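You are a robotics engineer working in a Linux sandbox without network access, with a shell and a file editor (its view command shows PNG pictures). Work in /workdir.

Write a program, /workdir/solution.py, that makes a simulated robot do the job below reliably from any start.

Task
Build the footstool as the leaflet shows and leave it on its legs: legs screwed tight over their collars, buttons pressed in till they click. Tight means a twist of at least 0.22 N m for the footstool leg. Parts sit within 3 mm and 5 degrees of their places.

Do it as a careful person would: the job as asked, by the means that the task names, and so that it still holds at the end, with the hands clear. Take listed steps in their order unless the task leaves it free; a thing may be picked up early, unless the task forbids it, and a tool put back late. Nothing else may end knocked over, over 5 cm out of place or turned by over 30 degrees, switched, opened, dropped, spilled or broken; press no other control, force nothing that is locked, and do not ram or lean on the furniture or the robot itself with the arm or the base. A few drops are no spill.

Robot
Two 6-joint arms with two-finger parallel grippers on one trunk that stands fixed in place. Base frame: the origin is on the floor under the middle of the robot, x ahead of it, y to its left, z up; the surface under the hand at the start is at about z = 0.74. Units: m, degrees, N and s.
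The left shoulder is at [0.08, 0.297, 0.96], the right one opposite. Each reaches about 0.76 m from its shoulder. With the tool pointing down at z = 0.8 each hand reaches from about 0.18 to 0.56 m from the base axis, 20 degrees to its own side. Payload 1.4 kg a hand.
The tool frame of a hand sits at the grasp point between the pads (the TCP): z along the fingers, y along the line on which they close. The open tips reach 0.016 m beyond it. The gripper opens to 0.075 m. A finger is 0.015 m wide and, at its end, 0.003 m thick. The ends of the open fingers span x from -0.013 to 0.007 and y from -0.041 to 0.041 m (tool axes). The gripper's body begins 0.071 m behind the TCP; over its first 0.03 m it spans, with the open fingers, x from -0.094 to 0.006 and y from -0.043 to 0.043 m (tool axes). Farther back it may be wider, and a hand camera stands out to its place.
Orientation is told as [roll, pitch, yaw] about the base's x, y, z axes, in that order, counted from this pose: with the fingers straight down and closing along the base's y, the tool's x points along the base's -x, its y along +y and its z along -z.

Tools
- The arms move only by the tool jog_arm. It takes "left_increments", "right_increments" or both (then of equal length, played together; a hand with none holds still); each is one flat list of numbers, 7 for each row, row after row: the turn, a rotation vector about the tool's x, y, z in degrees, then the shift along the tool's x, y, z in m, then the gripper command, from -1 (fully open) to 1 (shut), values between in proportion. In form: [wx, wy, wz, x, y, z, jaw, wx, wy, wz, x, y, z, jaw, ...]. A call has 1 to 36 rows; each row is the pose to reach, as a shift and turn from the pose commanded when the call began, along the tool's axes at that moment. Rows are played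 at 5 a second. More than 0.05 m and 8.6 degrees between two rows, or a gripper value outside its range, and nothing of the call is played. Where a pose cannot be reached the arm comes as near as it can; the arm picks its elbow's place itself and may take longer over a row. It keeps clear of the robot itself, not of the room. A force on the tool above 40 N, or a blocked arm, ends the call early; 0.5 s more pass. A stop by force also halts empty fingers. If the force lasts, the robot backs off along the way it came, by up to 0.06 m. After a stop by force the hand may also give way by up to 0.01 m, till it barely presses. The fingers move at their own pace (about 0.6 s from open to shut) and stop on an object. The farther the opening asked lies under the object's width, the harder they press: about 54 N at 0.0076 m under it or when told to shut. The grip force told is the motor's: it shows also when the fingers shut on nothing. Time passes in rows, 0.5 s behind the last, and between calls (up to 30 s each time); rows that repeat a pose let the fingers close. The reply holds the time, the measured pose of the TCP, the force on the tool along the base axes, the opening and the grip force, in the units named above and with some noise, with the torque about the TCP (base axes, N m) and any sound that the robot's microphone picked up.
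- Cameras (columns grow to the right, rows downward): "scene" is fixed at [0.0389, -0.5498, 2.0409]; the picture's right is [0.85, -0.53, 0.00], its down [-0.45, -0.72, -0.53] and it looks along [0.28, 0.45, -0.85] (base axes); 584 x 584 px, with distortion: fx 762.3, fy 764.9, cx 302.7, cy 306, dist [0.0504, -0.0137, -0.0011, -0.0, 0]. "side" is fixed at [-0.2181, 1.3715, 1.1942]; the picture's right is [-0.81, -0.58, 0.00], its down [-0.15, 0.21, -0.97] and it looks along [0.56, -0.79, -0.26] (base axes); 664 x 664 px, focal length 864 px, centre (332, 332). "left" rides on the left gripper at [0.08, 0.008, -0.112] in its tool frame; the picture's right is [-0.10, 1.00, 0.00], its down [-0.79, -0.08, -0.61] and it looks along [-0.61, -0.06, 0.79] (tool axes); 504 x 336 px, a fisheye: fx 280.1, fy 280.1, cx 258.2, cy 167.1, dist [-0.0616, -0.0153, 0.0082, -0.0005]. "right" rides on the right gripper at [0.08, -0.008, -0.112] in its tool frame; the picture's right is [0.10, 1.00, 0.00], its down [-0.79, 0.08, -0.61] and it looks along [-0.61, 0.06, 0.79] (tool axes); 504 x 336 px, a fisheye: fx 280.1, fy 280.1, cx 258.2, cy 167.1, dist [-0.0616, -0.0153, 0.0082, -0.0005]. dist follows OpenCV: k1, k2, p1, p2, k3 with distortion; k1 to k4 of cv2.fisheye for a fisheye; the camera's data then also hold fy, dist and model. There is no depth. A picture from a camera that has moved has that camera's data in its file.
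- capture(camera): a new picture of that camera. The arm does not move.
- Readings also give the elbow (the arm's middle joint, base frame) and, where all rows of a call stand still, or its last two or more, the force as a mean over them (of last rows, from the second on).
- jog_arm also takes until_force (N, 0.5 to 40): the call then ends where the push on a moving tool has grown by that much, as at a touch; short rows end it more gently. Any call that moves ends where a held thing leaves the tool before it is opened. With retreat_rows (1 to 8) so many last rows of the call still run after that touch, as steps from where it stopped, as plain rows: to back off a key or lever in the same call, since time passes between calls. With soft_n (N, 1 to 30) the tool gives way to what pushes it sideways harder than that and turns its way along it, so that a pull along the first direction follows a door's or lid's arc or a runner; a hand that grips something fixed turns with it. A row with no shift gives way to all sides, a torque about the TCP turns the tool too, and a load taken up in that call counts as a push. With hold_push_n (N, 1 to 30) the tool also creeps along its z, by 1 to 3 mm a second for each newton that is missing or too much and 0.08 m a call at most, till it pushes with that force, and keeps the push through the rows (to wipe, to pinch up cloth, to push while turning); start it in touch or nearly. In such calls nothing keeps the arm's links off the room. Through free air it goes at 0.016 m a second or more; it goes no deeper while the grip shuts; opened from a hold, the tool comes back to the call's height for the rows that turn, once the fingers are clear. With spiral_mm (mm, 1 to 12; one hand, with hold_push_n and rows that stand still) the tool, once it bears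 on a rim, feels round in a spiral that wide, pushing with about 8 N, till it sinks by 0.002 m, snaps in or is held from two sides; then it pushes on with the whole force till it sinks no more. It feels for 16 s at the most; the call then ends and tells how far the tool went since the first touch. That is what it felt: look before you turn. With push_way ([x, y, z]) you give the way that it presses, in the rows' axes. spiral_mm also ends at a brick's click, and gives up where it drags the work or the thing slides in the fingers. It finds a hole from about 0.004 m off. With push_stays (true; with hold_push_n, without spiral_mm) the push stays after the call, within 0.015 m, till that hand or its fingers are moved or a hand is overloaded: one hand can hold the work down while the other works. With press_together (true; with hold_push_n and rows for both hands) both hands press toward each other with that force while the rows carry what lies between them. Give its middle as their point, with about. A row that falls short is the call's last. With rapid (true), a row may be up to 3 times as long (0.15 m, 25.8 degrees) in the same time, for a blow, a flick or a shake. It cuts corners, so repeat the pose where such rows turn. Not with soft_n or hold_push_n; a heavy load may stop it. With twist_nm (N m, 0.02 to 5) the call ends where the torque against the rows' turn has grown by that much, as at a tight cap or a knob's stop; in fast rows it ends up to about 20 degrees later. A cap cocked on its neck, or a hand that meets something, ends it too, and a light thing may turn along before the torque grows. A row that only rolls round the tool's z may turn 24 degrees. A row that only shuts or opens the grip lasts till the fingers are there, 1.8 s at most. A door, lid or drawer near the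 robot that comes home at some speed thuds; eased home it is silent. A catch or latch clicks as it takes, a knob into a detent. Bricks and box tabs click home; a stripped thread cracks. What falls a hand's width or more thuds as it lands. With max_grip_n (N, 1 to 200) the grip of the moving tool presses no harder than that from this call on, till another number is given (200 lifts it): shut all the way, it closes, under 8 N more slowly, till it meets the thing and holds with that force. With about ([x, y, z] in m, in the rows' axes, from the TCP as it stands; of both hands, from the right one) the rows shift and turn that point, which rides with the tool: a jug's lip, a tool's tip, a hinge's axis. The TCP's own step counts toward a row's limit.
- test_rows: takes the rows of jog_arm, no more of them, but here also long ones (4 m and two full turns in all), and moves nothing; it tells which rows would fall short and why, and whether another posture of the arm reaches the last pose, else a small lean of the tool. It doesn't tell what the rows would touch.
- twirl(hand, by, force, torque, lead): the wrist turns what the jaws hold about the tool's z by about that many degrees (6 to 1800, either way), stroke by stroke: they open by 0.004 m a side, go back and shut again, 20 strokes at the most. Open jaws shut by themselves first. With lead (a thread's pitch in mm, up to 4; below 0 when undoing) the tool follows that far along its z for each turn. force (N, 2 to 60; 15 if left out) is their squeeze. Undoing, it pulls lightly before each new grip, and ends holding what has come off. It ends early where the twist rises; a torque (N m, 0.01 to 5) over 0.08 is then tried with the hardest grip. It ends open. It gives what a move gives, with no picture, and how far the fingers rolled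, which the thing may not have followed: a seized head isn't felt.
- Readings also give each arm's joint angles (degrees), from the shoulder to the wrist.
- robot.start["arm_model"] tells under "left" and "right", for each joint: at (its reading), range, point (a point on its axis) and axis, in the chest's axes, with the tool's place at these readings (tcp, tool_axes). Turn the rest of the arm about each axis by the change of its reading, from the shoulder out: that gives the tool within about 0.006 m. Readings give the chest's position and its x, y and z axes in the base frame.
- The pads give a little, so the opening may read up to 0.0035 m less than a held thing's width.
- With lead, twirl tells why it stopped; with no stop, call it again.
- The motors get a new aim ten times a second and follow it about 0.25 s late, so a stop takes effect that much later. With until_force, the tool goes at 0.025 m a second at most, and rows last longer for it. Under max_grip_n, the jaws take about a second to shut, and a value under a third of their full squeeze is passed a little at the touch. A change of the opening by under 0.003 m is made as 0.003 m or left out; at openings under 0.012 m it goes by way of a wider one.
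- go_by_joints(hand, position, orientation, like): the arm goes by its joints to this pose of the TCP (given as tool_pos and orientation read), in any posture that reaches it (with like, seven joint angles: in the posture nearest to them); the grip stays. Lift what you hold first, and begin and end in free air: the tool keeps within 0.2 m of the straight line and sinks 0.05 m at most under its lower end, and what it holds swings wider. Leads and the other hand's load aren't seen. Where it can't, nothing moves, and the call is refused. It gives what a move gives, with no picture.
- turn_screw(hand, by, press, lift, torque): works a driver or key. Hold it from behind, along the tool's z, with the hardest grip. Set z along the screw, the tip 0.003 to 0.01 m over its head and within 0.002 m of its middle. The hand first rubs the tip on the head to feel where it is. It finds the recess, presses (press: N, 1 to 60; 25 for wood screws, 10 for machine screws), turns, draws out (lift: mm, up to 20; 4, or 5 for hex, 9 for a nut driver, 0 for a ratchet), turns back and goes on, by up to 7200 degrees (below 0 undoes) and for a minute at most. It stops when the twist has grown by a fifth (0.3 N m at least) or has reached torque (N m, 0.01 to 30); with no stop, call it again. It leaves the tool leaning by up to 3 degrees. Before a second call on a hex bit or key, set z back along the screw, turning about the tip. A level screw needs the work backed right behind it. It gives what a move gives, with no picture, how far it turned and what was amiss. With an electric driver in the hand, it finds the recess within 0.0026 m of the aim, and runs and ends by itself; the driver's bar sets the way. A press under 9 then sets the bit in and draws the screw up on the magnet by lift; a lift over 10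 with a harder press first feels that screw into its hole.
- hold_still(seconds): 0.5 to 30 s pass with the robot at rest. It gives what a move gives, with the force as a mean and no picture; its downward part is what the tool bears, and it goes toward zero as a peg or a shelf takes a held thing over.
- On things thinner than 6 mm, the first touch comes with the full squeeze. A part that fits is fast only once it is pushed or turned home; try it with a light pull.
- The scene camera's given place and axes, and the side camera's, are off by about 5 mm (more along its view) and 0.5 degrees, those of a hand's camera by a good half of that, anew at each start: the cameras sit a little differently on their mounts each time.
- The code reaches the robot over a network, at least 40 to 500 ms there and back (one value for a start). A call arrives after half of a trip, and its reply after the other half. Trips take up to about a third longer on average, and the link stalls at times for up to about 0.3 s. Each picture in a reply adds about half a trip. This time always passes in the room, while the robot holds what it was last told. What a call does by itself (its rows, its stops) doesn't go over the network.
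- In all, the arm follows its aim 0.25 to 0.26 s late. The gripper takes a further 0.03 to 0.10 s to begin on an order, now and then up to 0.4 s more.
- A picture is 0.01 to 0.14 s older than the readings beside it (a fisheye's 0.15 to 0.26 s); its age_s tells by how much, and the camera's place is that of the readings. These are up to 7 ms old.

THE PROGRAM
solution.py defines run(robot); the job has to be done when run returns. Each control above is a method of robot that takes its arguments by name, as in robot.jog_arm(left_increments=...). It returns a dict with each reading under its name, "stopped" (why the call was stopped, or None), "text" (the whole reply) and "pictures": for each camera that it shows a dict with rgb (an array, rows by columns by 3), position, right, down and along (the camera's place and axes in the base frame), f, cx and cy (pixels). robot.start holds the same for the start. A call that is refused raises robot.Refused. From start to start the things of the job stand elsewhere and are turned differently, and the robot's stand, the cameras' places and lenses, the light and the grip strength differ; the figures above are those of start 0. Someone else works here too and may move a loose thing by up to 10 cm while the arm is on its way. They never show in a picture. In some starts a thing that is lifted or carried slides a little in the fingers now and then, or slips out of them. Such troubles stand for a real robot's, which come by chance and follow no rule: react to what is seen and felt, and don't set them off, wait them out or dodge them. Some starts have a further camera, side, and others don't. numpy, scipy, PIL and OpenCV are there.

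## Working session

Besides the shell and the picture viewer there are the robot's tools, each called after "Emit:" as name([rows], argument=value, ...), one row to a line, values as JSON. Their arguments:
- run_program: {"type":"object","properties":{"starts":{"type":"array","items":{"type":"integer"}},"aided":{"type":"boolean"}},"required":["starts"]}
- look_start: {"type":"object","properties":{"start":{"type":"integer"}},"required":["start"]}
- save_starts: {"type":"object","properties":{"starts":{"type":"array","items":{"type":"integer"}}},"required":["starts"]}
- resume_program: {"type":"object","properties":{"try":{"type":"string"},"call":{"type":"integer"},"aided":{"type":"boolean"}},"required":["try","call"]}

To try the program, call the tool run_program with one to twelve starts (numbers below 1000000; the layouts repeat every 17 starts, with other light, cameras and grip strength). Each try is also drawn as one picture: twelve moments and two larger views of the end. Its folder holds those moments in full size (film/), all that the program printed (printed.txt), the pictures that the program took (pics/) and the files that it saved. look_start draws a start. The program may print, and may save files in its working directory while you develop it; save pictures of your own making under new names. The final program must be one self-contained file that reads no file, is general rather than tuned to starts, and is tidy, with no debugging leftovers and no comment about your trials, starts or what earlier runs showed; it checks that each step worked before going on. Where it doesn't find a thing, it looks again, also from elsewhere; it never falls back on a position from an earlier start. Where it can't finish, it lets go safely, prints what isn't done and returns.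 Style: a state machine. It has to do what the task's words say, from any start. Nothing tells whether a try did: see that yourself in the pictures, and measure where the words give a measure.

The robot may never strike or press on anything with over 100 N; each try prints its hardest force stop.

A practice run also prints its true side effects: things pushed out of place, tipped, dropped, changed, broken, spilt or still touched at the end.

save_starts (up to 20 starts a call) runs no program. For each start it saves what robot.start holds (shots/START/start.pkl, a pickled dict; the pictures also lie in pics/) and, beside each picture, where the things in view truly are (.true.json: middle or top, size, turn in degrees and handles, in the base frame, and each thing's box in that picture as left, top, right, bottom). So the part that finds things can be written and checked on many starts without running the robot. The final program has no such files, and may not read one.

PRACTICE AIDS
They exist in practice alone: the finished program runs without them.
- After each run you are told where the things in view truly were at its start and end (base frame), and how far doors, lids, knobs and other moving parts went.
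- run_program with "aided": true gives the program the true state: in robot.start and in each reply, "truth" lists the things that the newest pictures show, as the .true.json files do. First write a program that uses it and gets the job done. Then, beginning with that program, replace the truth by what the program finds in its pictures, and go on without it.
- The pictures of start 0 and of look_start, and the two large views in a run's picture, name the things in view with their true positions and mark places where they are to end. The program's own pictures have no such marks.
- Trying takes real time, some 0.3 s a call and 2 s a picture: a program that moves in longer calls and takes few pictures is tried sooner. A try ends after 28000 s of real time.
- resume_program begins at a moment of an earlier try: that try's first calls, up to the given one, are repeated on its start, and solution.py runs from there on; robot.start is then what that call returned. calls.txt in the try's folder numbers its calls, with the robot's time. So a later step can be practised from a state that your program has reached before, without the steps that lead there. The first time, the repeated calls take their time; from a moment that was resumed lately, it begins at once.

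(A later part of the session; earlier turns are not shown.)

```bash
cd /workdir/dev; cat src/10_view.py src/25_trace.py src/30_world.py
```

```text
# ---------------------------------------------------------------- pictures

class View:
    """A picture of a hand's fisheye camera, with the posture in which it was taken."""

    def __init__(self, picture, arm):
        self.rgb = np.asarray(picture["rgb"])[..., :3].astype(np.uint8)
        self.focal = np.array([picture["f"], picture.get("fy", picture["f"])], float)
        self.centre = np.array([picture["cx"], picture["cy"]], float)
        self.bulge = np.r_[np.array(picture["dist"], float)[3::-1], 1.0]
        self.arm, self.seen, self.missed = arm, {}, set()
        self.posture = (arm.q.copy(), arm.slack.copy(), arm.load_torques())
        self.opening = arm.opening
        self.smooth = cv2.GaussianBlur(np.float32(self.rgb), (0, 0), 0.7)
        self.locate()
        self.mask_gripper(3 if arm.errors.values[Errors.MOUNT].any() else 12)
        level = np.log(self.smooth + 4)
        grey = level[cv2.erode(self.gripper, disc(25)) > 0]
        grey = grey[grey[:, 1] >= np.median(grey[:, 1])]
        arm.greys.append(np.median(grey - grey[:, 1:2], 0))
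        self.colours = colour_maps(level, np.median(arm.greys[-12:], 0))

    def locate(self):
        self.pose, self.effects = self.arm.errors.camera(*self.posture)

    def mask_gripper(self, margin):
        mask = np.zeros(self.rgb.shape[:2], np.uint8)
        to_camera = inv(self.arm.errors.mount())
        for finger, corners in GRIPPER_PATCHES:
            points = on_gripper(self.arm.side, self.opening, finger, corners, 0.008, closed=True)
            cv2.fillPoly(mask, [np.round(self.lens(carry(to_camera, points))).astype(np.int32)], 1)
        self.gripper = cv2.dilate(mask, disc(2 * margin + 1))

    def shows(self, colour, pixels):
        return sample(self.colours[colour], pixels) / np.float32(255)

    def free(self, pixels, margin=3):
        """Whether these pixels are in the picture and not behind the gripper."""
        return self.inside(pixels, margin) & (sample(self.gripper, pixels, cv2.INTER_NEAREST) == 0)

    def lens(self, P):
        """Pixels of points given in the camera's frame."""
        r = np.hypot(P[..., 0], P[..., 1]) + 1e-12
        angle = np.minimum(np.arctan2(r, P[..., 2]), 1.5)
        scale = angle * np.polyval(self.bulge, angle ** 2) / r
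        return P[..., :2] * scale[..., None] * self.focal + self.centre

    def project(self, P):
        return self.lens((np.asarray(P) - self.pose[:3, 3]) @ self.pose[:3, :3])

    def slopes(self, P, origin):
        """Pixels of points, and how they move under a twist of the points about an origin."""
        U = self.project(P[:, None] + 1e-6 * np.eye(4, 3, -1))
        G = (U[:, 1:] - U[:, :1]).transpose(0, 2, 1) / 1e-6
        return U[:, 0], np.concatenate([G, cross((P - origin)[:, None], G)], -1)

    def rays(self, pixels):
        d = (np.asarray(pixels, float) - self.centre) / self.focal
        r = norm(d) + 1e-12
        angle = r
        for _ in range(8):
            angle = r / np.polyval(self.bulge, angle ** 2)
        rays = np.concatenate([d * (np.sin(angle) / r)[..., None], np.cos(angle)[..., None]], -1)
        return rays @ self.pose[:3, :3].T

    def on_level(self, pixels, z):
        rays = self.rays(pixels)
        reach = (z - self.pose[2, 3]) / np.minimum(rays[..., 2], -1e-3)
        return self.pose[:3, 3] + rays * reach[..., None]

    def inside(self, pixels, margin=3):
        rows, columns = self.rgb.shape[:2]
        u, v = pixels[..., 0], pixels[..., 1]
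        return ((u > margin) & (u < columns - 1 - margin) & (v > margin) & (v < rows - 1 - margin)
                & (norm((pixels - self.centre) / self.focal) < 0.93 - margin / self.focal[0]))


def sample(image, pixels, method=cv2.INTER_LINEAR):
    shape = pixels.shape[:-1]
    if not pixels.size:
        return np.zeros(shape + image.shape[2:], image.dtype)
    where = pixels.reshape(-1, shape[-1] if shape else 1, 2).astype(np.float32)
    return cv2.remap(image, where, None, method, borderMode=cv2.BORDER_REPLICATE).reshape(shape + image.shape[2:])


def ramp(value, zero, one):
    return np.clip((value - zero) / (one - zero), 0, 1)


def colour_maps(level, grey):
    """How much each pixel looks like each of the parts' materials, from 0 to 255."""
    r, g, b = (level - grey).transpose(2, 0, 1)
    green = 2 * g - r - b
    warm = np.maximum(ramp(r - b, -0.03, 0.2) * ramp(r - g, -0.2, -0.1), ramp(level[..., 0], 5.28, 5.4))
    maps = {"warm": warm,
            "table": (1 - warm) * ramp(b - r, 0.08, 0.2) * ramp(b - g, 0, 0.08),
            "walnut": warm * ramp(green, 0.04, -0.02),
            "wood": warm * ramp(green, -0.06, 0.02) * ramp(green, 0.42, 0.3),
            "brass": warm * ramp(green, 0.15, 0.28) * ramp(green, 0.75, 0.6),
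            "yellow": warm * ramp(green, 0.35, 0.6)}
    return {name: np.uint8(255 * share) for name, share in maps.items()}


def disc(size):
    return cv2.getStructuringElement(cv2.MORPH_ELLIPSE, (size, size))


def patches(mask, least, most):
    """The connected patches of a mask that keep off its rim: window, own mask, area."""
    count, labels, stats, _ = cv2.connectedComponentsWithStats(mask.astype(np.uint8))
    for i in range(1, count):
        x, y, w, h, area = stats[i]
        if (least <= area <= most and x >= 4 and y >= 4
                and x + w <= mask.shape[1] - 4 and y + h <= mask.shape[0] - 4):
            window = np.s_[y - 4:y + h + 4, x - 4:x + w + 4]
            yield window, (labels[window] == i).astype(np.uint8), area


def centroid(window, weights):
    v, u = np.mgrid[window]
    return np.array([np.sum(weights * u), np.sum(weights * v)]) / weights.sum()


def dark_dots(rgb):
    """Middles of small dark spots in warm-coloured surfaces: the holes of the parts."""
    rgb = np.float32(rgb)
    red = cv2.GaussianBlur(rgb[..., 0], (0, 0), 0.5)
    depth = 1 - (red + 4) / (cv2.morphologyEx(red, cv2.MORPH_CLOSE, disc(17)) + 4)
    found = []
    for window, own, area in patches(depth > 0.3, 4, 260):
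        h, w = np.array(own.shape) - 8
        if max(w, h) > 3 * min(w, h) or area < 0.5 * w * h or depth[window][own > 0].max() < 0.42:
            continue
        near = cv2.dilate(own, np.ones((3, 3)))
        ring = cv2.dilate(own, disc(7)) > near
        r, _, b = rgb[window][ring].T
        if np.percentile((r - b) / (r + b + 8), 10) > 0.03 and np.mean(depth[window][ring] > 0.3) < 0.05:
            found.append(centroid(window, np.clip(depth[window] - 0.15, 0, 0.5) * near))
    return np.array(found).reshape(-1, 2)


def yellow_ovals(rgb):
    """Middles of whole yellow ovals: the heads of the buttons."""
    r, g, b = rgb.transpose(2, 0, 1)
    mask = ((g - b - 0.5 * np.abs(r - g)) / (g + 10) > 0.3) & (g > 40)
    found = []
    for window, own, _ in patches(mask, 60, 3000):
        outline = max(cv2.findContours(own, cv2.RETR_EXTERNAL, cv2.CHAIN_APPROX_NONE)[0], key=len)
        width, length = cv2.fitEllipse(outline)[1]
        if abs(cv2.contourArea(outline) / (np.pi * width * length / 4 + 1e-9) - 1) < 0.04:
            found.append(centroid(window, own))
    return np.array(found).reshape(-1, 2)


# ---------------------------------------------------------------- fitting a part's outline to a picture

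def hidden(eye, P, bodies, margin):
    """Whether points lie behind any of these bodies, each a shape with its pose."""
    behind = np.zeros(len(P), bool)
    sight = unit(P - eye)
    for shape, T in bodies:
        near = ~behind & (norm(cross(T[:3, 3] - eye, sight)) < shape.radius + margin)
        if near.any():
            back = inv(T)
            own_eye, points = carry(back, eye), carry(back, P[near])
            behind[near] = np.any([solid.hides(own_eye, points, margin) for solid in shape.solids], 0)
    return behind


class Trace:
    """The outline that a shape should show at a pose, and how it must move to match the picture."""

    NOISE = 0.55

    def __init__(self, view, shape, T, others):
        self.view, self.shape, self.start, self.others = view, shape, T, others
        self.twist, self.swell = np.zeros(6), 0.0
        self.match = self.foreign = self.bare = 0.0
        self.draw()

    def draw(self):
        """Work out the visible outline at the pose reached so far."""
        view, T = self.view, moved(self.start, self.twist)
        eye = view.pose[:3, 3]
        P, out, contour = self.shape.outline(carry(inv(T), eye))
        own = ~hidden(carry(inv(T), eye), P, [(self.shape, np.eye(4))] * (self.shape in (FRAME, STOOL, FOOTSTOOL)), -0.2 * MM)
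        world = carry(T, P)
        shown = own & view.free(view.project(world))
        shown[shown] = ~hidden(eye, world[shown], self.others, 1.5 * MM)
        self.share = (shown & contour).sum() / max(1, (own & contour).sum())
        self.points, self.out, self.contour = P[shown], out[shown], contour[shown]
        holes = self.shape.holes[~hidden(eye, carry(T, self.shape.holes), self.others, 4 * MM)]
        self.holes = holes[unit(eye - carry(T, holes)) @ T[:3, 2] > 0.3]

    def linear(self):
        """Pixels of the outline, the way across it there, and how far a twist moves it that way."""
        T = moved(self.start, self.twist)
        P, out = carry(T, self.points), self.out @ T[:3, :3].T
        pixels, G = self.view.slopes(P, T[:3, 3])
        along = np.einsum("nij,nj->ni", G[:, :, :3], cross(out, P - self.view.pose[:3, 3]))
        across = unit(along)[:, ::-1] * [1, -1]
        across *= np.sign(np.einsum("ni,nij,nj->n", across, G[:, :, :3], out))[:, None]
        return pixels, across, np.einsum("ni,nij->nj", across, G), G.mean(0)

    def slide(self, spread):
        """Shift the whole outline to where the part's colour fills it best."""
        pixels, across, _, G = self.linear()
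        S = G @ spread @ G.T + np.eye(2)
        reach = min(45.0, 3.5 * np.sqrt(np.linalg.eigvalsh(S)[1]))
        some = np.flatnonzero(self.contour)[::1 + self.contour.sum() // 50]
        shifts = grid(*[np.linspace(-reach, reach, 2 * int(reach / 1.5) + 1)] * 2, [0])[:, :2]
        colours = self.view.colours
        image = (np.float32(colours["warm"]) + colours[self.shape.colour]) / 510
        inner, outer = (sample(image, shifts[:, None] + pixels[some] + k * across[some]) for k in (-2, 2))
        merit = (inner - outer).mean(1) - 0.012 * np.einsum("ni,ij,nj->n", shifts, np.linalg.inv(S), shifts)
        self.twist = spread @ G.T @ np.linalg.solve(S, shifts[merit.argmax()])

    def edges(self, pixels, across, reach):
        """How far across the outline the likeliest edge lies at each point, and how clear it is."""
        offsets = np.arange(-reach - 1.5, reach + 1.51, 0.5)
        spots = pixels[:, None] + across[:, None] * offsets[:, None]
        rgb = sample(self.view.smooth, spots, cv2.INTER_CUBIC)
        change = (rgb[:, 3:] - rgb[:, :-3]) / 1.5
        cooling = np.maximum(0, change @ [-0.6, -0.4, 0.85]) * self.contour[:, None]
        strength = norm(change) / 1.7 + 2 * cooling
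        offsets = offsets[1:-4] + 0.75
        before, here, after = strength[:, :-2], strength[:, 1:-1], strength[:, 2:]
        clear = np.minimum(here / (rgb[:, 2:-3].mean(2) + 25), 0.25) / 0.25
        if reach > 3:
            warm = self.view.shows("warm", spots)
            clear = clear * (0.5 + 0.5 * (warm[:, :-5] - warm[:, 5:]))
        clear = clear * (here >= before) * (here > after) * self.view.free(spots[:, 2:-3], 1)
        best = np.arange(len(pixels)), (clear * np.exp(-(offsets / reach) ** 2)).argmax(1)
        between = (after - before)[best] / (2 * here - before - after + 1e-6)[best].clip(1e-6) / 4
        return offsets[best[1]] + np.clip(between, -0.25, 0.25), ramp(clear[best], 0.08, 0.4)

    def hole_misfits(self):
        """For the holes that show as dark spots: how a twist moves them, and how far off they are."""
        T, radius = moved(self.start, self.twist), self.shape.hole_radius
        patch = grid(*[np.linspace(-2.2, 2.2, 23) * radius] * 2, [0])
        rows, misfits = [np.zeros((0, 6))], [np.zeros(0)]
        for hole in self.holes:
            spots = self.view.project(carry(T, hole + patch))
            if self.view.free(spots).all():
                red = sample(self.view.smooth, spots)[:, 0] + 4
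                dark = np.clip(0.72 - red / np.median(red), 0, 0.3)
                if dark.sum() > 3 and dark[norm(patch) > 2.1 * radius].sum() < 0.03 * dark.sum():
                    pixels, G = self.view.slopes(carry(T, [hole, hole + dark @ patch / dark.sum()]), T[:3, 3])
                    rows.append(G[0])
                    misfits.append(pixels[1] - pixels[0])
        return np.vstack(rows), np.concatenate(misfits)

    def fit(self, spread):
        """Fit the pose, which is known beforehand to within this covariance. Tells if it matches."""
        if self.contour.sum() < 8:
            return False
        self.slide(spread)
        prior = np.linalg.inv(np.pad(spread + 1e-9 * np.eye(6), (0, 1)) + np.diag([0] * 6 + [0.2 ** 2]))
        for reach in (8, 5, 3, 2, 1.5) if self.shape.radius > 0.03 else (4, 3, 2, 1.5):
            if reach > 2:
                self.draw()
            if self.contour.sum() < 8:
                return False
            pixels, across, J, _ = self.linear()
            misfit, clear = self.edges(pixels + across * (self.swell * self.contour)[:, None], across, reach)
            crowding = np.sum(norm(pixels[:, None] - pixels) < 3, 1)
            trust = clear * np.where(self.contour, 1, 0.4 * (reach < 3)) / crowding + 1e-9
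            J, noise, count = np.c_[J, self.contour], self.NOISE / np.sqrt(trust), len(pixels)
            if reach < 3:
                rows, more = self.hole_misfits()
                J, misfit = np.vstack([J, np.pad(rows, ((0, 0), (0, 1)))]), np.r_[misfit, more]
                noise = np.r_[noise, np.full(len(more), 0.25)]
            step, weights = robust_step(J, misfit, noise * max(1, reach / 2), prior,
                                        np.r_[self.twist, self.swell], reach * 0.7)
            self.twist, self.swell = self.twist + step[:6], self.swell + step[6]
        self.left = (misfit - J @ step)[:count]
        inside = self.view.shows("table", pixels - 2.5 * across)[self.contour] < 0.5
        self.match = np.mean(inside & ((np.abs(self.left) < 1) & (clear > 0.1))[self.contour])
        self.bare = 1 - inside.mean()
        self.foreign = np.mean(self.view.shows("warm", pixels - 2.5 * across)[self.contour] < 0.35)
        self.summarise(J, weights, misfit - J @ step)
        return self.match > 0.55 and self.foreign < 0.35

    def summarise(self, J, weights, left):
        """Boil the fit down to six measurements of the twist, each with a noise of one."""
        info = J.T @ (J * weights[:, None])
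        pull = J.T @ (weights * (left + J @ np.r_[self.twist, self.swell]))
        share = info[:6, 6] / (info[6, 6] + 0.2 ** -2)
        info, pull = info[:6, :6] - np.outer(share, info[6, :6]), pull[:6] - share * pull[6]
        sight = self.start[:3, 3] - self.view.pose[:3, 3]
        blur = 0.12 * norm(sight) / self.view.focal[0] + 0.08 * MM
        floor = np.diag(np.repeat([blur, blur / self.shape.radius], 3))
        floor[:3, :3] += 1.5 * blur / self.shape.radius * np.outer(sight, unit(sight))
        strengths, ways = np.linalg.eigh(floor @ info @ floor)
        strengths = np.maximum(strengths, 1e-9)
        gain = np.sqrt(strengths / (1 + strengths))
        self.rows = gain[:, None] * ways.T @ inv(floor)
        self.misfit = gain * (ways.T @ floor @ pull) / strengths


# ---------------------------------------------------------------- what is known of the table

# The kinds of things, in the order in which a picture is searched for them, and how many there are at first.
KIT = {FRAME: 1, STOOL: 0, FOOTSTOOL: 0, RACK: 1, SLAT: 2, PAD: 1, LEG: 4, BUTTON: 8, COLLAR: 4}
RESTING = np.r_[4 * MM, 4 * MM, 0.25 * MM, 0.12 * DEG, 0.12 * DEG, 3 * DEG]
SEATED = np.r_[[0.6 * MM] * 3, [0.6 * DEG] * 3]
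END_FOR_END = rz(np.array([0, np.pi]))


class World:
    """The parts, where they are believed to be, and how sure that is."""

    def __init__(self, arms):
        self.arms, self.parts, self.belief = arms, [], Belief()
        self.table, self.kit, self.stranded = None, dict(KIT), []
        self.fixtures = [(PLATFORM, np.eye(4))]

    def enter(self, errors):
        """Start an arm's estimate: amid its room, the fingertips lie near where they are read."""
        self.belief.forget(errors, errors.spread)
        middle = np.array([0.42, 0.26 * SIDE[errors.side], 0.88])
        posture = inverse(errors.side, pose(middle)), np.zeros(6)
        H = self.belief.effects([(errors, errors.hand_effects(middle, *posture)[:3])])
        self.belief.update(H / (2 * MM), (middle - errors.hand(*posture)[:3, 3]) / (2 * MM))

    def add(self, shape, T, spread=RESTING):
        """Enter a part. If it is one that was lost from sight, what it bore comes back with it."""
        part = Part(shape, T)
        self.parts.append(part)
        self.belief.forget(part, spread)
        for rider in [rider for rider in self.stranded if rider.bearer.shape is shape]:
            part.local = T @ pose(R=END_FOR_END[int(T[:3, 0] @ rider.bearer.pose[:3, 0] < 0)])
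            rider.bearer = part
            self.stranded.remove(rider)
            self.parts.append(rider)
            self.belief.forget(rider, SEATED)
        return part

    def remove(self, gone):
        self.parts = [part for part in self.parts if part not in gone]
        self.belief.drop(gone)

    def lose(self, part):
        self.stranded += self.family(part)
        self.remove([part] + self.family(part))

    def unite(self, part, shape):
        """From now on a part and all that it is joined to count as one, of this shape."""
        pieces = [part.bearer or part] + self.family(part.bearer or part)
        for piece in pieces:
            self.kit[piece.shape] -= 1
        self.put(part, None, part.pose, SEATED)
        self.remove(set(pieces) - {part})
        part.shape = shape
        self.kit[shape] += 1

    def doubt(self, part, spread):
        """The part may have shifted and turned by this much: along the base's axes, or a hand's and about its nip."""
        held = part.bearer in self.arms
        A = lever(part.local[:3, 3] - NIP) if held else np.kron(np.eye(2), part.base()[:3, :3].T)
        self.belief.blur(part, A @ np.diag(spread ** 2) @ A.T)

    def of(self, shape):
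        return [part for part in self.parts if part.shape is shape]

    def missing(self, shape):
        return self.kit[shape] - sum(part.shape is shape for part in self.parts + self.stranded)

    def bodies(self, *but):
        return [(part.shape, part.pose) for part in self.parts if part not in but]

    def family(self, item):
        """The parts that a hand or a part bears, and those that they bear."""
        borne = [part for part in self.parts if part.bearer is item]
        return borne + [more for part in borne for more in self.family(part)]

    def put(self, part, bearer, T, spread):
        """From now on the part is at this pose, give or take, and goes along with its bearer."""
        part.bearer = bearer
        part.local = inv(part.base()) @ T
        self.belief.forget(part, np.zeros(6))
        self.doubt(part, spread)

    def effects(self, item, point):
        """How the values of the belief move a part or a hand, as a twist about a point."""
        if item is None:
            return []
        if isinstance(item, Arm):
            return [(item.errors, item.errors.hand_effects(point, item.q, item.slack, item.load_torques()))]
        own = lever(point - item.place) @ np.kron(np.eye(2), item.base()[:3, :3])
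        return [(item, own)] + self.effects(item.bearer, point)

    def seen_from(self, view, part):
        own = (view.arm.errors, -lever(part.place - view.pose[:3, 3]) @ view.effects)
        return self.belief.effects([own] + self.effects(part, part.place))

    def observe(self, view):
        """Correct the belief by a picture, and note in the view which parts it shows and which it should."""
        self.belief.enter_posture(view)
        view.traces = {}  # DEV
        for part in sorted(self.parts, key=lambda part: (part.bearer in self.arms, list(KIT).index(part.shape))):
            self.match(view, part)

    def find_again(self, view, part, guesses, spread, least=0.7):
        """Look for a part at each of these poses, give or take. Tells whether it is at one of them."""
        others, best = self.bodies(part, *self.family(part)) + self.fixtures, None
        for T in guesses:
            trace = Trace(view, part.shape, T, others)
            if trace.share > 0.3 and trace.fit(np.diag(spread ** 2)) and trace.match > (best.match if best else least):
                best = trace
        if best:
            self.put(part, part.bearer, moved(best.start, best.twist), spread)
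        return bool(best) and self.match(view, part)

    def match(self, view, part):
        """Correct the belief by one part's outline, if the picture shows it about where it is expected."""
        view.locate()
        distance = norm(part.place - view.pose[:3, 3]) - part.shape.radius
        if distance > 0.55:
            return False
        large = part.shape.radius > 0.1
        trace = Trace(view, part.shape, part.pose, self.bodies(part) + self.fixtures)
        if trace.contour.sum() < 8 or trace.share < 0.3 and not large:
            return False
        H = self.seen_from(view, part)
        spread = H @ self.belief.P @ H.T
        view.traces[part] = trace  # DEV
        trace.ok = False  # DEV
        if trace.fit(2 * spread):
            S = trace.rows @ spread @ trace.rows.T + np.eye(6)
            trace.surprise = trace.misfit @ np.linalg.solve(S, trace.misfit)
            if trace.surprise < 60:
                self.belief.update(trace.rows @ H, trace.misfit)
                view.locate()
                part.misses = 0
                view.seen[part] = trace.match
                view.missed.discard(part)
                trace.ok = True  # DEV
                return True
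        view.missed.add(part)
        part.misses += bool(trace.share > (0.3 if large else 0.7) and distance < 0.36 and trace.bare > 0.4)
        return False
```

```bash
cd /workdir/dev; cat src/35_search.py src/40_arm.py
```

```text
# ---------------------------------------------------------------- finding things

CELL = 0.003
CHART = grid(0.08 + CELL * np.arange(312), -0.75 + CELL * np.arange(600), [TABLE]).reshape(312, 600, 3)
ASKEW = np.r_[[4 * MM] * 3, [12 * DEG] * 3]


class Lie:
    """A way for a part to lie on the table, with the levels at which its cross-sections are looked for."""

    def __init__(self, shape, tilt, height, levels, headings=(0,), spread=RESTING, axis=1):
        self.shape, self.tilt, self.levels, self.spread = shape, tilt, levels, spread
        self.poses = pose(height * Z, rz(np.array(headings) * DEG) @ turn(axis, tilt * DEG))

    def stencil(self, T, level):
        """Weights that are high where a colour fills the cross-section and not what surrounds it."""
        half = int((self.shape.radius + 0.012) / CELL)
        steps = CELL * np.arange(-half, half + 1)
        inside = self.shape.distance(carry(inv(T), grid(steps, steps, [level]))) < -0.5 * MM
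        inside = np.uint8(inside.reshape(len(steps), -1))
        around = cv2.dilate(inside, disc(9)) - cv2.dilate(inside, disc(3))
        return np.float32(inside / inside.sum() - around / around.sum())


HALF_TURN, FULL_TURN = np.arange(0, 180, 5), np.arange(0, 360, 8)
TOPPLED = Lie(BUTTON, 45, 0.0135, [0.0135], np.arange(0, 360, 45), RESTING * [1, 1, 3, 12, 12, 6])
LIES = (Lie(FRAME, 180, FRAME_HALF, [0.02], HALF_TURN),
        Lie(STOOL, 0, 0.1505, [0.158], HALF_TURN),
        Lie(STOOL, 180, FRAME_HALF, [0.02, 0.1], HALF_TURN),
        Lie(STOOL, 86.1, 0.1006, [0.02, 0.1, 0.175], FULL_TURN, axis=0),
        Lie(STOOL, 86.1, 0.1405, [0.02, 0.14, 0.255], FULL_TURN),
        Lie(FOOTSTOOL, 0, 0.1855, [0.2], HALF_TURN),
        Lie(PAD, 0, 0.0325, [0.045], HALF_TURN),
        Lie(RACK, 0, 0.009, [0.014], HALF_TURN),
        Lie(SLAT, 0, 0.0055, [0.008], HALF_TURN),
        Lie(LEG, 0, 0.065, [0.012, 0.06, 0.12]),
        Lie(LEG, 93.3, 0.0162, [0.016], FULL_TURN, RESTING * [1, 1, 2, 4, 4, 2]),
        Lie(COLLAR, 0, 0.004, [0.006]),
        Lie(BUTTON, 0, 0.018, [0.018]),
        Lie(BUTTON, 0, 0.026, [0.026]),
        TOPPLED,
        Lie(BUTTON, 90, 0.013, [0.013], np.arange(0, 360, 30), RESTING * [1, 1, 3, 12, 12, 5]),
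        Lie(BUTTON, 180, 0.004, [0.004], spread=RESTING * [1, 1, 3, 30, 30, 1]),
        Lie(BUTTON, 0, 0.024, [0.024], spread=ASKEW))


def prism(outline, low, high, up=Z):
    """A body that rises from the convex hull of points on the table."""
    corners = cv2.convexHull(np.float32(outline[:, :2]))
    corners = np.pad(cv2.approxPolyDP(corners, 0.004, True)[:, 0], ((0, 0), (0, 1)))
    normals, corners = cross(np.roll(corners, -1, 0) - corners, up), corners + low * Z
    return Solid(np.vstack([corners, corners + (high - low) * up]), np.vstack([normals, Z, -Z]))


def obstacle(solid):
    return Shape("obstacle", None, [solid], [np.zeros((0, 10))]), np.eye(4)


class Search:
    """Finds things by laying pictures over one another, as if seen from above."""

    def __init__(self, world, views):
        self.world, self.views = world, views

    def spread_out(self, level):
        """For each view, the pixels of the chart's cells at a level, and how well it sees them."""
        coarse = cv2.resize(CHART, None, fx=0.25, fy=0.25) + level * Z
        for view in self.views:
            data = np.dstack([view.project(coarse), norm(coarse - view.pose[:3, 3])])
            data = cv2.resize(np.float32(data), None, fx=4, fy=4)
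            pixels, distance = data[..., :2], data[..., 2]
            yield view, pixels, view.free(pixels) * (distance < 0.65) * (0.3 / distance) ** 2

    def covered(self, view, but):
        """The pixels that known parts account for."""
        mask = np.zeros_like(view.gripper)
        for part in set(self.world.parts) - set(but):
            for solid in part.shape.solids:
                corners = carry(part.pose, solid.corners)
                pixels = view.project((corners + corners[:, None]).reshape(-1, 3) / 2 if len(corners) < 9 else corners)
                if view.inside(pixels, -80).any():
                    cv2.fillConvexPoly(mask, cv2.convexHull(np.int32(pixels.round())), 1)
        return cv2.dilate(mask, disc(5))

    def layer(self, colour, level, covered):
        total, weights = 0.02, 0.1
        for view, pixels, weight in self.spread_out(level):
            weight = weight * (sample(covered[view], pixels, cv2.INTER_NEAREST) == 0)
            total = total + weight * (view.shows("warm", pixels) + view.shows(colour, pixels)) / 2
            weights = weights + weight
        return np.float32(total / weights)

    def bare_table(self):
        votes = sum((weight > 0) * view.shows("table", pixels) for view, pixels, weight in self.spread_out(0))
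        bare = cv2.morphologyEx(np.uint8(votes > 0.9), cv2.MORPH_OPEN, disc(5))
        _, labels, stats, _ = cv2.connectedComponentsWithStats(bare)
        return bare, labels == 1 + stats[1:, cv2.CC_STAT_AREA].argmax()

    def find_table(self):
        self.world.table = prism(CHART[self.bare_table()[1]], 0, 2)

    def find_fixtures(self):
        """What else covers a good piece of the table is the leaflet, which leans back. It is kept clear of."""
        cells = CHART.reshape(-1, 3)
        unknown = (self.bare_table()[0].ravel() == 0) & (self.world.table.distance(cells) < 0)
        for shape, T in self.world.bodies():
            unknown[unknown] = shape.distance(carry(inv(T), cells[unknown])) > 0.02
        unknown = cv2.morphologyEx(np.uint8(unknown.reshape(CHART.shape[:2])), cv2.MORPH_OPEN, np.ones((19, 19)))
        count, labels = cv2.connectedComponents(unknown)
        for label in range(1, count):
            solid = prism(CHART[labels == label], TABLE, TABLE + 0.3, Z + 0.3 * X)
            if all(solid.distance(part.place) > 0 for part in self.world.parts):
                self.world.fixtures.append(obstacle(solid))

    def confirm(self, shape, T, spread):
        """Fit a part that is thought to lie here to the views that show it best. Gives its match and pose."""
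        others = self.world.bodies()
        ranks = []
        for view in self.views:
            distance = norm(T[:3, 3] - view.pose[:3, 3])
            if distance < 0.6 + shape.radius and view.inside(view.project(T[:3, 3]), -1000 * shape.radius):
                share = Trace(view, shape, T, others).share
                ranks += [(share / distance, view)] * int(share > 0.3)
        P, own, matches = np.diag(spread ** 2), np.diag(np.repeat([1.0 * MM, 0.3 * DEG], 3) ** 2), []
        for _, view in sorted(ranks, key=lambda rank: -rank[0])[:4]:
            trace = Trace(view, shape, T, others)
            if trace.fit(P + own):
                H = trace.rows
                S = H @ (P + own) @ H.T + np.eye(6)
                gain = np.linalg.solve(S, H @ P).T
                T, P = moved(T, gain @ trace.misfit), P - gain @ H @ P
                trace.match -= 0.005 * trace.misfit @ np.linalg.solve(S, trace.misfit)
            matches.append(trace.match)
        return (sum(matches) + 0.15) / (len(matches) + 0.3), T

    def is_free(self, shape, T, overlap=np.inf):
        """Whether a part could be here: on the table, and not within something else."""
        bodies = self.world.bodies() + self.world.fixtures
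        return self.world.table.distance(T[:3, 3]) < 0 and all(
            other.distance(carry(inv(at), T[:3, 3])) > (7 * MM if other is shape else -MM)
            and other.distance(carry(inv(at) @ T, shape.solids[0].corners)).min() > -overlap for other, at in bodies)

    def spots(self, lie, covered):
        """The poses in which a part may lie this way, by the colours alone, a few for each spot."""
        shape = lie.shape
        layers = [self.layer(shape.colour, level, covered) for level in lie.levels]
        merit, which = np.zeros(CHART.shape[:2]), np.zeros(CHART.shape[:2], int)
        for i, T in enumerate([pose(lie.poses[0, :3, 3])] if shape is BUTTON else lie.poses):
            fill = np.mean([cv2.filter2D(layer, -1, lie.stencil(T, level))
                            for layer, level in zip(layers, lie.levels)], 0)
            merit, which = np.maximum(merit, fill), np.where(fill > merit, i, which)
        for _ in range(self.world.missing(shape) + 8):
            cell = np.unravel_index(merit.argmax(), merit.shape)
            if merit[cell] > 0.22:
                yield shifted(lie.poses if shape is BUTTON else lie.poses[[which[cell]]], CHART[cell])
            cv2.circle(merit, (int(cell[1]), int(cell[0])), int(min(0.03, shape.radius) / CELL), 0, -1)

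    def find(self, *shapes, least):
        """Enter the parts of these shapes that are missing from the world and show in the views."""
        found, fits = [], []

        def take(match, lie, T):
            if match > least and self.world.missing(lie.shape) and self.is_free(lie.shape, T, 2.5 * MM):
                print("  find", lie.shape.name, "tilt %d" % (lean(T) / DEG), T[:3, 3] / MM, "match %.2f" % match)  # DEV
                found.append(self.world.add(lie.shape, T, lie.spread))

        for shape in filter(self.world.missing, shapes):
            covered = {view: self.covered(view, self.world.of(COLLAR) * (shape is BUTTON)) for view in self.views}
            for lie in (lie for lie in LIES if lie.shape is shape and self.world.missing(shape)):
                for guesses in self.spots(lie, covered):
                    if self.world.missing(shape) and self.is_free(shape, guesses[0]):
                        match, T = max((self.confirm(shape, T, lie.spread) for T in guesses), key=lambda fit: fit[0])
                        fits.append((match - 0.04 * (lie.spread is not RESTING), lie, T))
                        if fits[-1][0] > 0.85:
                            take(*fits.pop())
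        for fit in sorted(fits, key=lambda fit: -fit[0]):
            take(*fit)
        return found

    def find_all(self, least=0.68):
        return [part for shapes in ((FRAME, STOOL, FOOTSTOOL, PAD, RACK), (LEG, SLAT), (BUTTON, COLLAR),
                                   (LEG, COLLAR, BUTTON))
                for part in self.find(*shapes, least=least)]


# ---------------------------------------------------------------- moving an arm

STIFFNESS = np.array([80.0, 80.0, 80.0, 10.0, 10.0, 10.0])
FRICTION = np.array([0.25, 1.1, 1.0, 0.62, 0.58, 0.64]) * DEG
SAG = np.array([0, 0, -0.2, 0.05, 0, 0.1]) * DEG
NIP = np.array([0, 0, -0.009])


class Arm:
    """One arm. Postures are true joint angles; the aims sent allow for errors, friction and load."""

    def __init__(self, robot, side):
        self.robot, self.side = robot, side
        self.heard = []
        self.read(robot.start)
        self.aim, self.jaw = self.q.copy(), OPEN
        self.in_step = False
        self.slack, self.way = np.zeros(6), np.zeros(6)
        self.sag, self.friction = SAG.copy(), FRICTION.copy()
        self.burden, self.burden_at = np.zeros(3), NIP
        self.held = self.move = self.origin = None
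        self.greys = []
        picture = robot.start["pictures"].get(side) or robot.capture(camera=side)["pictures"][side]
        u, _, vt = np.linalg.svd(np.array([picture["right"], picture["down"], picture["along"]]).T)
        self.errors = Errors(side, inv(forward(side, self.q)) @ pose(picture["position"], u @ vt))

    def read(self, reply):
        side, sign = self.side, SIDE[self.side]
        j = reply[side + "_joint angles"]
        q = np.array([-sign * j[0], j[1], j[3] - 90, j[4] - 90, sign * (j[5] - 90), sign * j[6]]) * DEG
        told = pose(reply[side + "_tool_pos"],
                    Rotation.from_euler("xyz", reply[side + "_orientation"], degrees=True).as_matrix())
        weights = np.repeat([5.0, 0.75], 3)
        A = jacobian(side, q) * weights[:, None]
        self.q = q + np.linalg.solve(A.T @ A + np.eye(6), A.T @ (gap(forward(side, q), told) * weights))
        self.opening = reply[side + "_grip_width"]
        self.force = np.array(reply[side + "_contact_force"])
        self.torque = np.array(reply[side + "_ft_torque"])
        self.reply = reply
        if reply.get("heard"):
            self.heard.append(str(reply["heard"]))
            print("HEARD", reply["heard"])  # DEV

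    def load_torques(self, q=None):
        """What the outer force that the hand is meant to bear puts on the joints."""
        q = self.q if q is None else q
        if not self.burden.any():
            return np.zeros(6)
        q = q + self.errors.values[Errors.ZERO]
        return self.burden @ jacobian(self.side, q, carry(forward(self.side, q), self.burden_at))[:3]

    @property
    def posture(self):
        return self.errors.joints(self.q, self.slack, self.load_torques())

    @property
    def pose(self):
        return self.hand_at(self.posture)

    def hand_at(self, posture):
        return self.errors.stand() @ forward(self.side, posture)

    def reach(self, T):
        return inverse(self.side, inv(self.errors.stand()) @ T)

    def room(self, posture, weight=np.zeros(3), at=NIP):
        """How far from the joints' limits a posture is, and the aim that would bear a weight in it."""
        q = posture - self.errors.values[Errors.ZERO]
        if norm(weight) < 2:
            return joint_room(q)
        T, places, axes, _ = chain(self.side, posture)
        point = T[..., :3, 3] + (T[..., :3, :3] @ at[..., None])[..., 0]
        torques = np.sum(axes * cross(point[..., None, :] - places, weight), -1)
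        return np.minimum(joint_room(q), joint_room(q - torques / STIFFNESS) + 2 * DEG)

    def clicked(self):
        return any(word in sound for sound in self.heard for word in ("snap", "click"))

    def pace(self):
        """A heavy load is moved slowly."""
        return 1 - 0.6 * ramp(norm(self.burden), 1, 6)

    def look(self):
        return View(self.robot.capture(camera=self.side)["pictures"][self.side], self)

    def send(self, aims, jaws, **options):
        """Play joint aims as rows, split where they are too far apart."""
        self.regain_step()
        rows, last, length = [], self.aim, 3 if options.get("rapid") else 1
        for aim, jaw in zip(np.clip(aims, JOINT_LOW, JOINT_HIGH), jaws):
            step = gap(forward(self.side, last), forward(self.side, aim))
            count = int(max(norm(step[:3]) / 0.047, norm(step[3:]) / (8 * DEG)) / length) + 1
            rows += [(q, jaw) for q in np.linspace(last, aim, count + 1)[1:]]
            last = aim
        while rows:
            back, numbers = inv(forward(self.side, self.aim)), []
            while rows and len(numbers) < 36 * 7:
                self.aim, self.jaw = rows.pop(0)
                step = back @ forward(self.side, self.aim)
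                numbers += [*(rotvec(step[:3, :3]) * TOOL_AXES / DEG), *(step[:3, 3] * TOOL_AXES),
                            np.clip(1 - 2 * self.jaw / OPEN, -1, 1)]
            self.read(self.robot.jog_arm(**{self.side + "_increments": [float(v) for v in numbers]}, **options))
            if self.reply["stopped"] or "out of reach" in self.reply["text"]:
                print("STOP", [l for l in self.reply["text"].split("\n") if not l.startswith(("left_", "right_", "chest"))], self.q / DEG, self.aim / DEG, self.force)  # DEV
                self.lose_step()
                if "torque grew" in str(self.reply["stopped"]):
                    return
                raise Trouble(f"the {self.side} arm was stopped: {self.reply['stopped'] or 'out of reach'}")

    def lose_step(self):
        self.aim, self.in_step = self.q + self.sag, False

    def regain_step(self):
        """After a call that ended at an aim of the robot's own choosing, set a known one."""
        if not self.in_step:
            aim = np.clip(self.q + self.sag, JOINT_LOW + DEG, JOINT_HIGH - DEG)
            T = forward(self.side, aim)
            with suppress(self.robot.Refused):
                self.read(self.robot.go_by_joints(
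                    hand=self.side, position=T[:3, 3].tolist(), like=self.reply[self.side + "_joint angles"],
                    orientation=Rotation.from_matrix(T[:3, :3]).as_euler("xyz", degrees=True).tolist()))
                self.aim, self.in_step = aim, True

    def follow(self, postures, rest=2, jaw=None, burden=None, free=True, **options):
        """Go through postures, a row each. In free air, learn how far each joint trails its aim."""
        jaws = np.broadcast_to(self.jaw if jaw is None else jaw, len(postures))
        burdens = np.linspace(self.burden, self.burden if burden is None else burden, len(postures) + 1)
        start = last = self.q
        aims, way = [], np.zeros(6)
        idle = self.aim + self.load_torques() / STIFFNESS - self.q - self.sag
        idle = np.clip(idle, -0.8 * self.friction, 0.8 * self.friction)
        for posture, self.burden in zip(postures, burdens[1:]):
            load = self.load_torques(posture - self.errors.values[Errors.ZERO])
            q = self.errors.readings(posture, self.slack, load)
            moving = np.abs(q - last) > 0.03 * DEG
            way, last = np.where(moving, np.sign(q - last), way), np.where(moving, q, last)
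            aims.append(q + self.sag + np.where(way, way * self.friction, idle) - load / STIFFNESS)
        self.send(aims + aims[-1:] * rest, [*jaws] + [jaws[-1]] * rest, **options)
        went = self.q - start
        far = np.abs(last - start) > 0.5 * DEG
        self.slack = np.where(far, way, np.clip(self.slack + went / (0.1 * DEG), -1, 1))
        if free and rest:
            short = np.clip(last - self.q, -DEG, DEG) * np.abs(way)
            turned = (way * self.way < 0) & ~far
            share = np.where(turned, 0.4, 0.1)
            self.friction = np.clip(self.friction + share * short * way, 0.4 * FRICTION, 1.6 * FRICTION)
            self.sag = np.clip(self.sag + (0.95 - share) * short, -3 * DEG, 3 * DEG)
        self.way = np.where(way != 0, way, self.way)

    def glide(self, T, step=0.012, partly=False, **options):
        """Go straight to a pose; if it need be reached only partly, as near as the joints allow."""
        start, zero = self.pose, self.errors.values[Errors.ZERO]
        way = gap(start, T)
        count = int(max(norm(way[:3]), 0.2 * norm(way[3:])) / step) + 1
        postures = self.reach(np.array([moved(start, way * (i + 1) / count) for i in range(count)]))
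        if not np.isfinite(postures).all() or self.room(postures[-1]) < (-10 if partly else -1) * DEG:
            raise Trouble(f"the {self.side} arm cannot reach {np.round(T[:3, 3], 3)}")
        self.follow(np.clip(postures, JOINT_LOW + zero, JOINT_HIGH + zero), **options)

    def miss(self, T, point=NIP):
        return carry(T, point) - carry(self.pose, point)

    def settle(self, T, within=2.5 * MM, point=NIP):
        for _ in range(3):
            if norm(self.miss(T, point)) > within:
                self.glide(T)

    def wrist_turn(self, point, way):
        """The turn of the wrist's joints that shifts a point of the hand this way, seen from above."""
        posture = self.posture
        J = jacobian(self.side, posture, carry(forward(self.side, posture), point))[:2] * [0, 0, 0, 1, 1, 0]
        return way[..., :2] @ np.linalg.solve(J @ J.T + 0.03 ** 2 * np.eye(2), J)

    def nudge(self, point, goal, within=0.5 * MM):
        """Bring a point of the hand over a goal by the wrist alone, whose joints move most finely."""
        for _ in range(5):
            way = goal - carry(self.pose, point)
            print("  nudge", way / MM)  # DEV
            if norm(way[:2]) < within:
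                break
            self.follow([self.posture + self.wrist_turn(point, 0.85 * way)])

    def grip(self, opening, **options):
        """Move the fingers alone."""
        self.jaw = opening
        row = [0.0] * 6 + [float(np.clip(1 - 2 * opening / OPEN, -1, 1))]
        for _ in range(3):
            self.read(self.robot.jog_arm(**{self.side + "_increments": row}, **options))
            if self.reply["stopped"]:
                self.lose_step()
            if opening or self.reply[self.side + "_grip_force"] > 8:
                break

    def swing(self, *postures, pace=1.0, **options):
        """Go by the joints through these postures, starting and ending gently."""
        corners = [self.posture, *postures]
        path = np.vstack([np.linspace(a, b, 12) for a, b in zip(corners, corners[1:])])
        T = forward(self.side, path)
        turns = norm(rotvec(T[1:, :3, :3] @ T[:-1, :3, :3].transpose(0, 2, 1)))
        rows = np.max([norm(np.diff(T[:, :3, 3], axis=0)) / 0.04, turns / (6.8 * DEG),
                       np.abs(np.diff(path, axis=0)).max(1) / (12 * DEG)], 0)
        rows = np.r_[0, np.cumsum(rows / pace + 1e-9)]
        count = int(rows[-1]) + 2
        steps = np.minimum(1, np.minimum(np.arange(count) + 1.2, np.arange(count)[::-1] + 0.8) / 2)
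        at = np.cumsum(steps) / steps.sum() * rows[-1]
        self.follow(np.array([np.interp(at, rows, joint) for joint in path.T]).T, **options)
```

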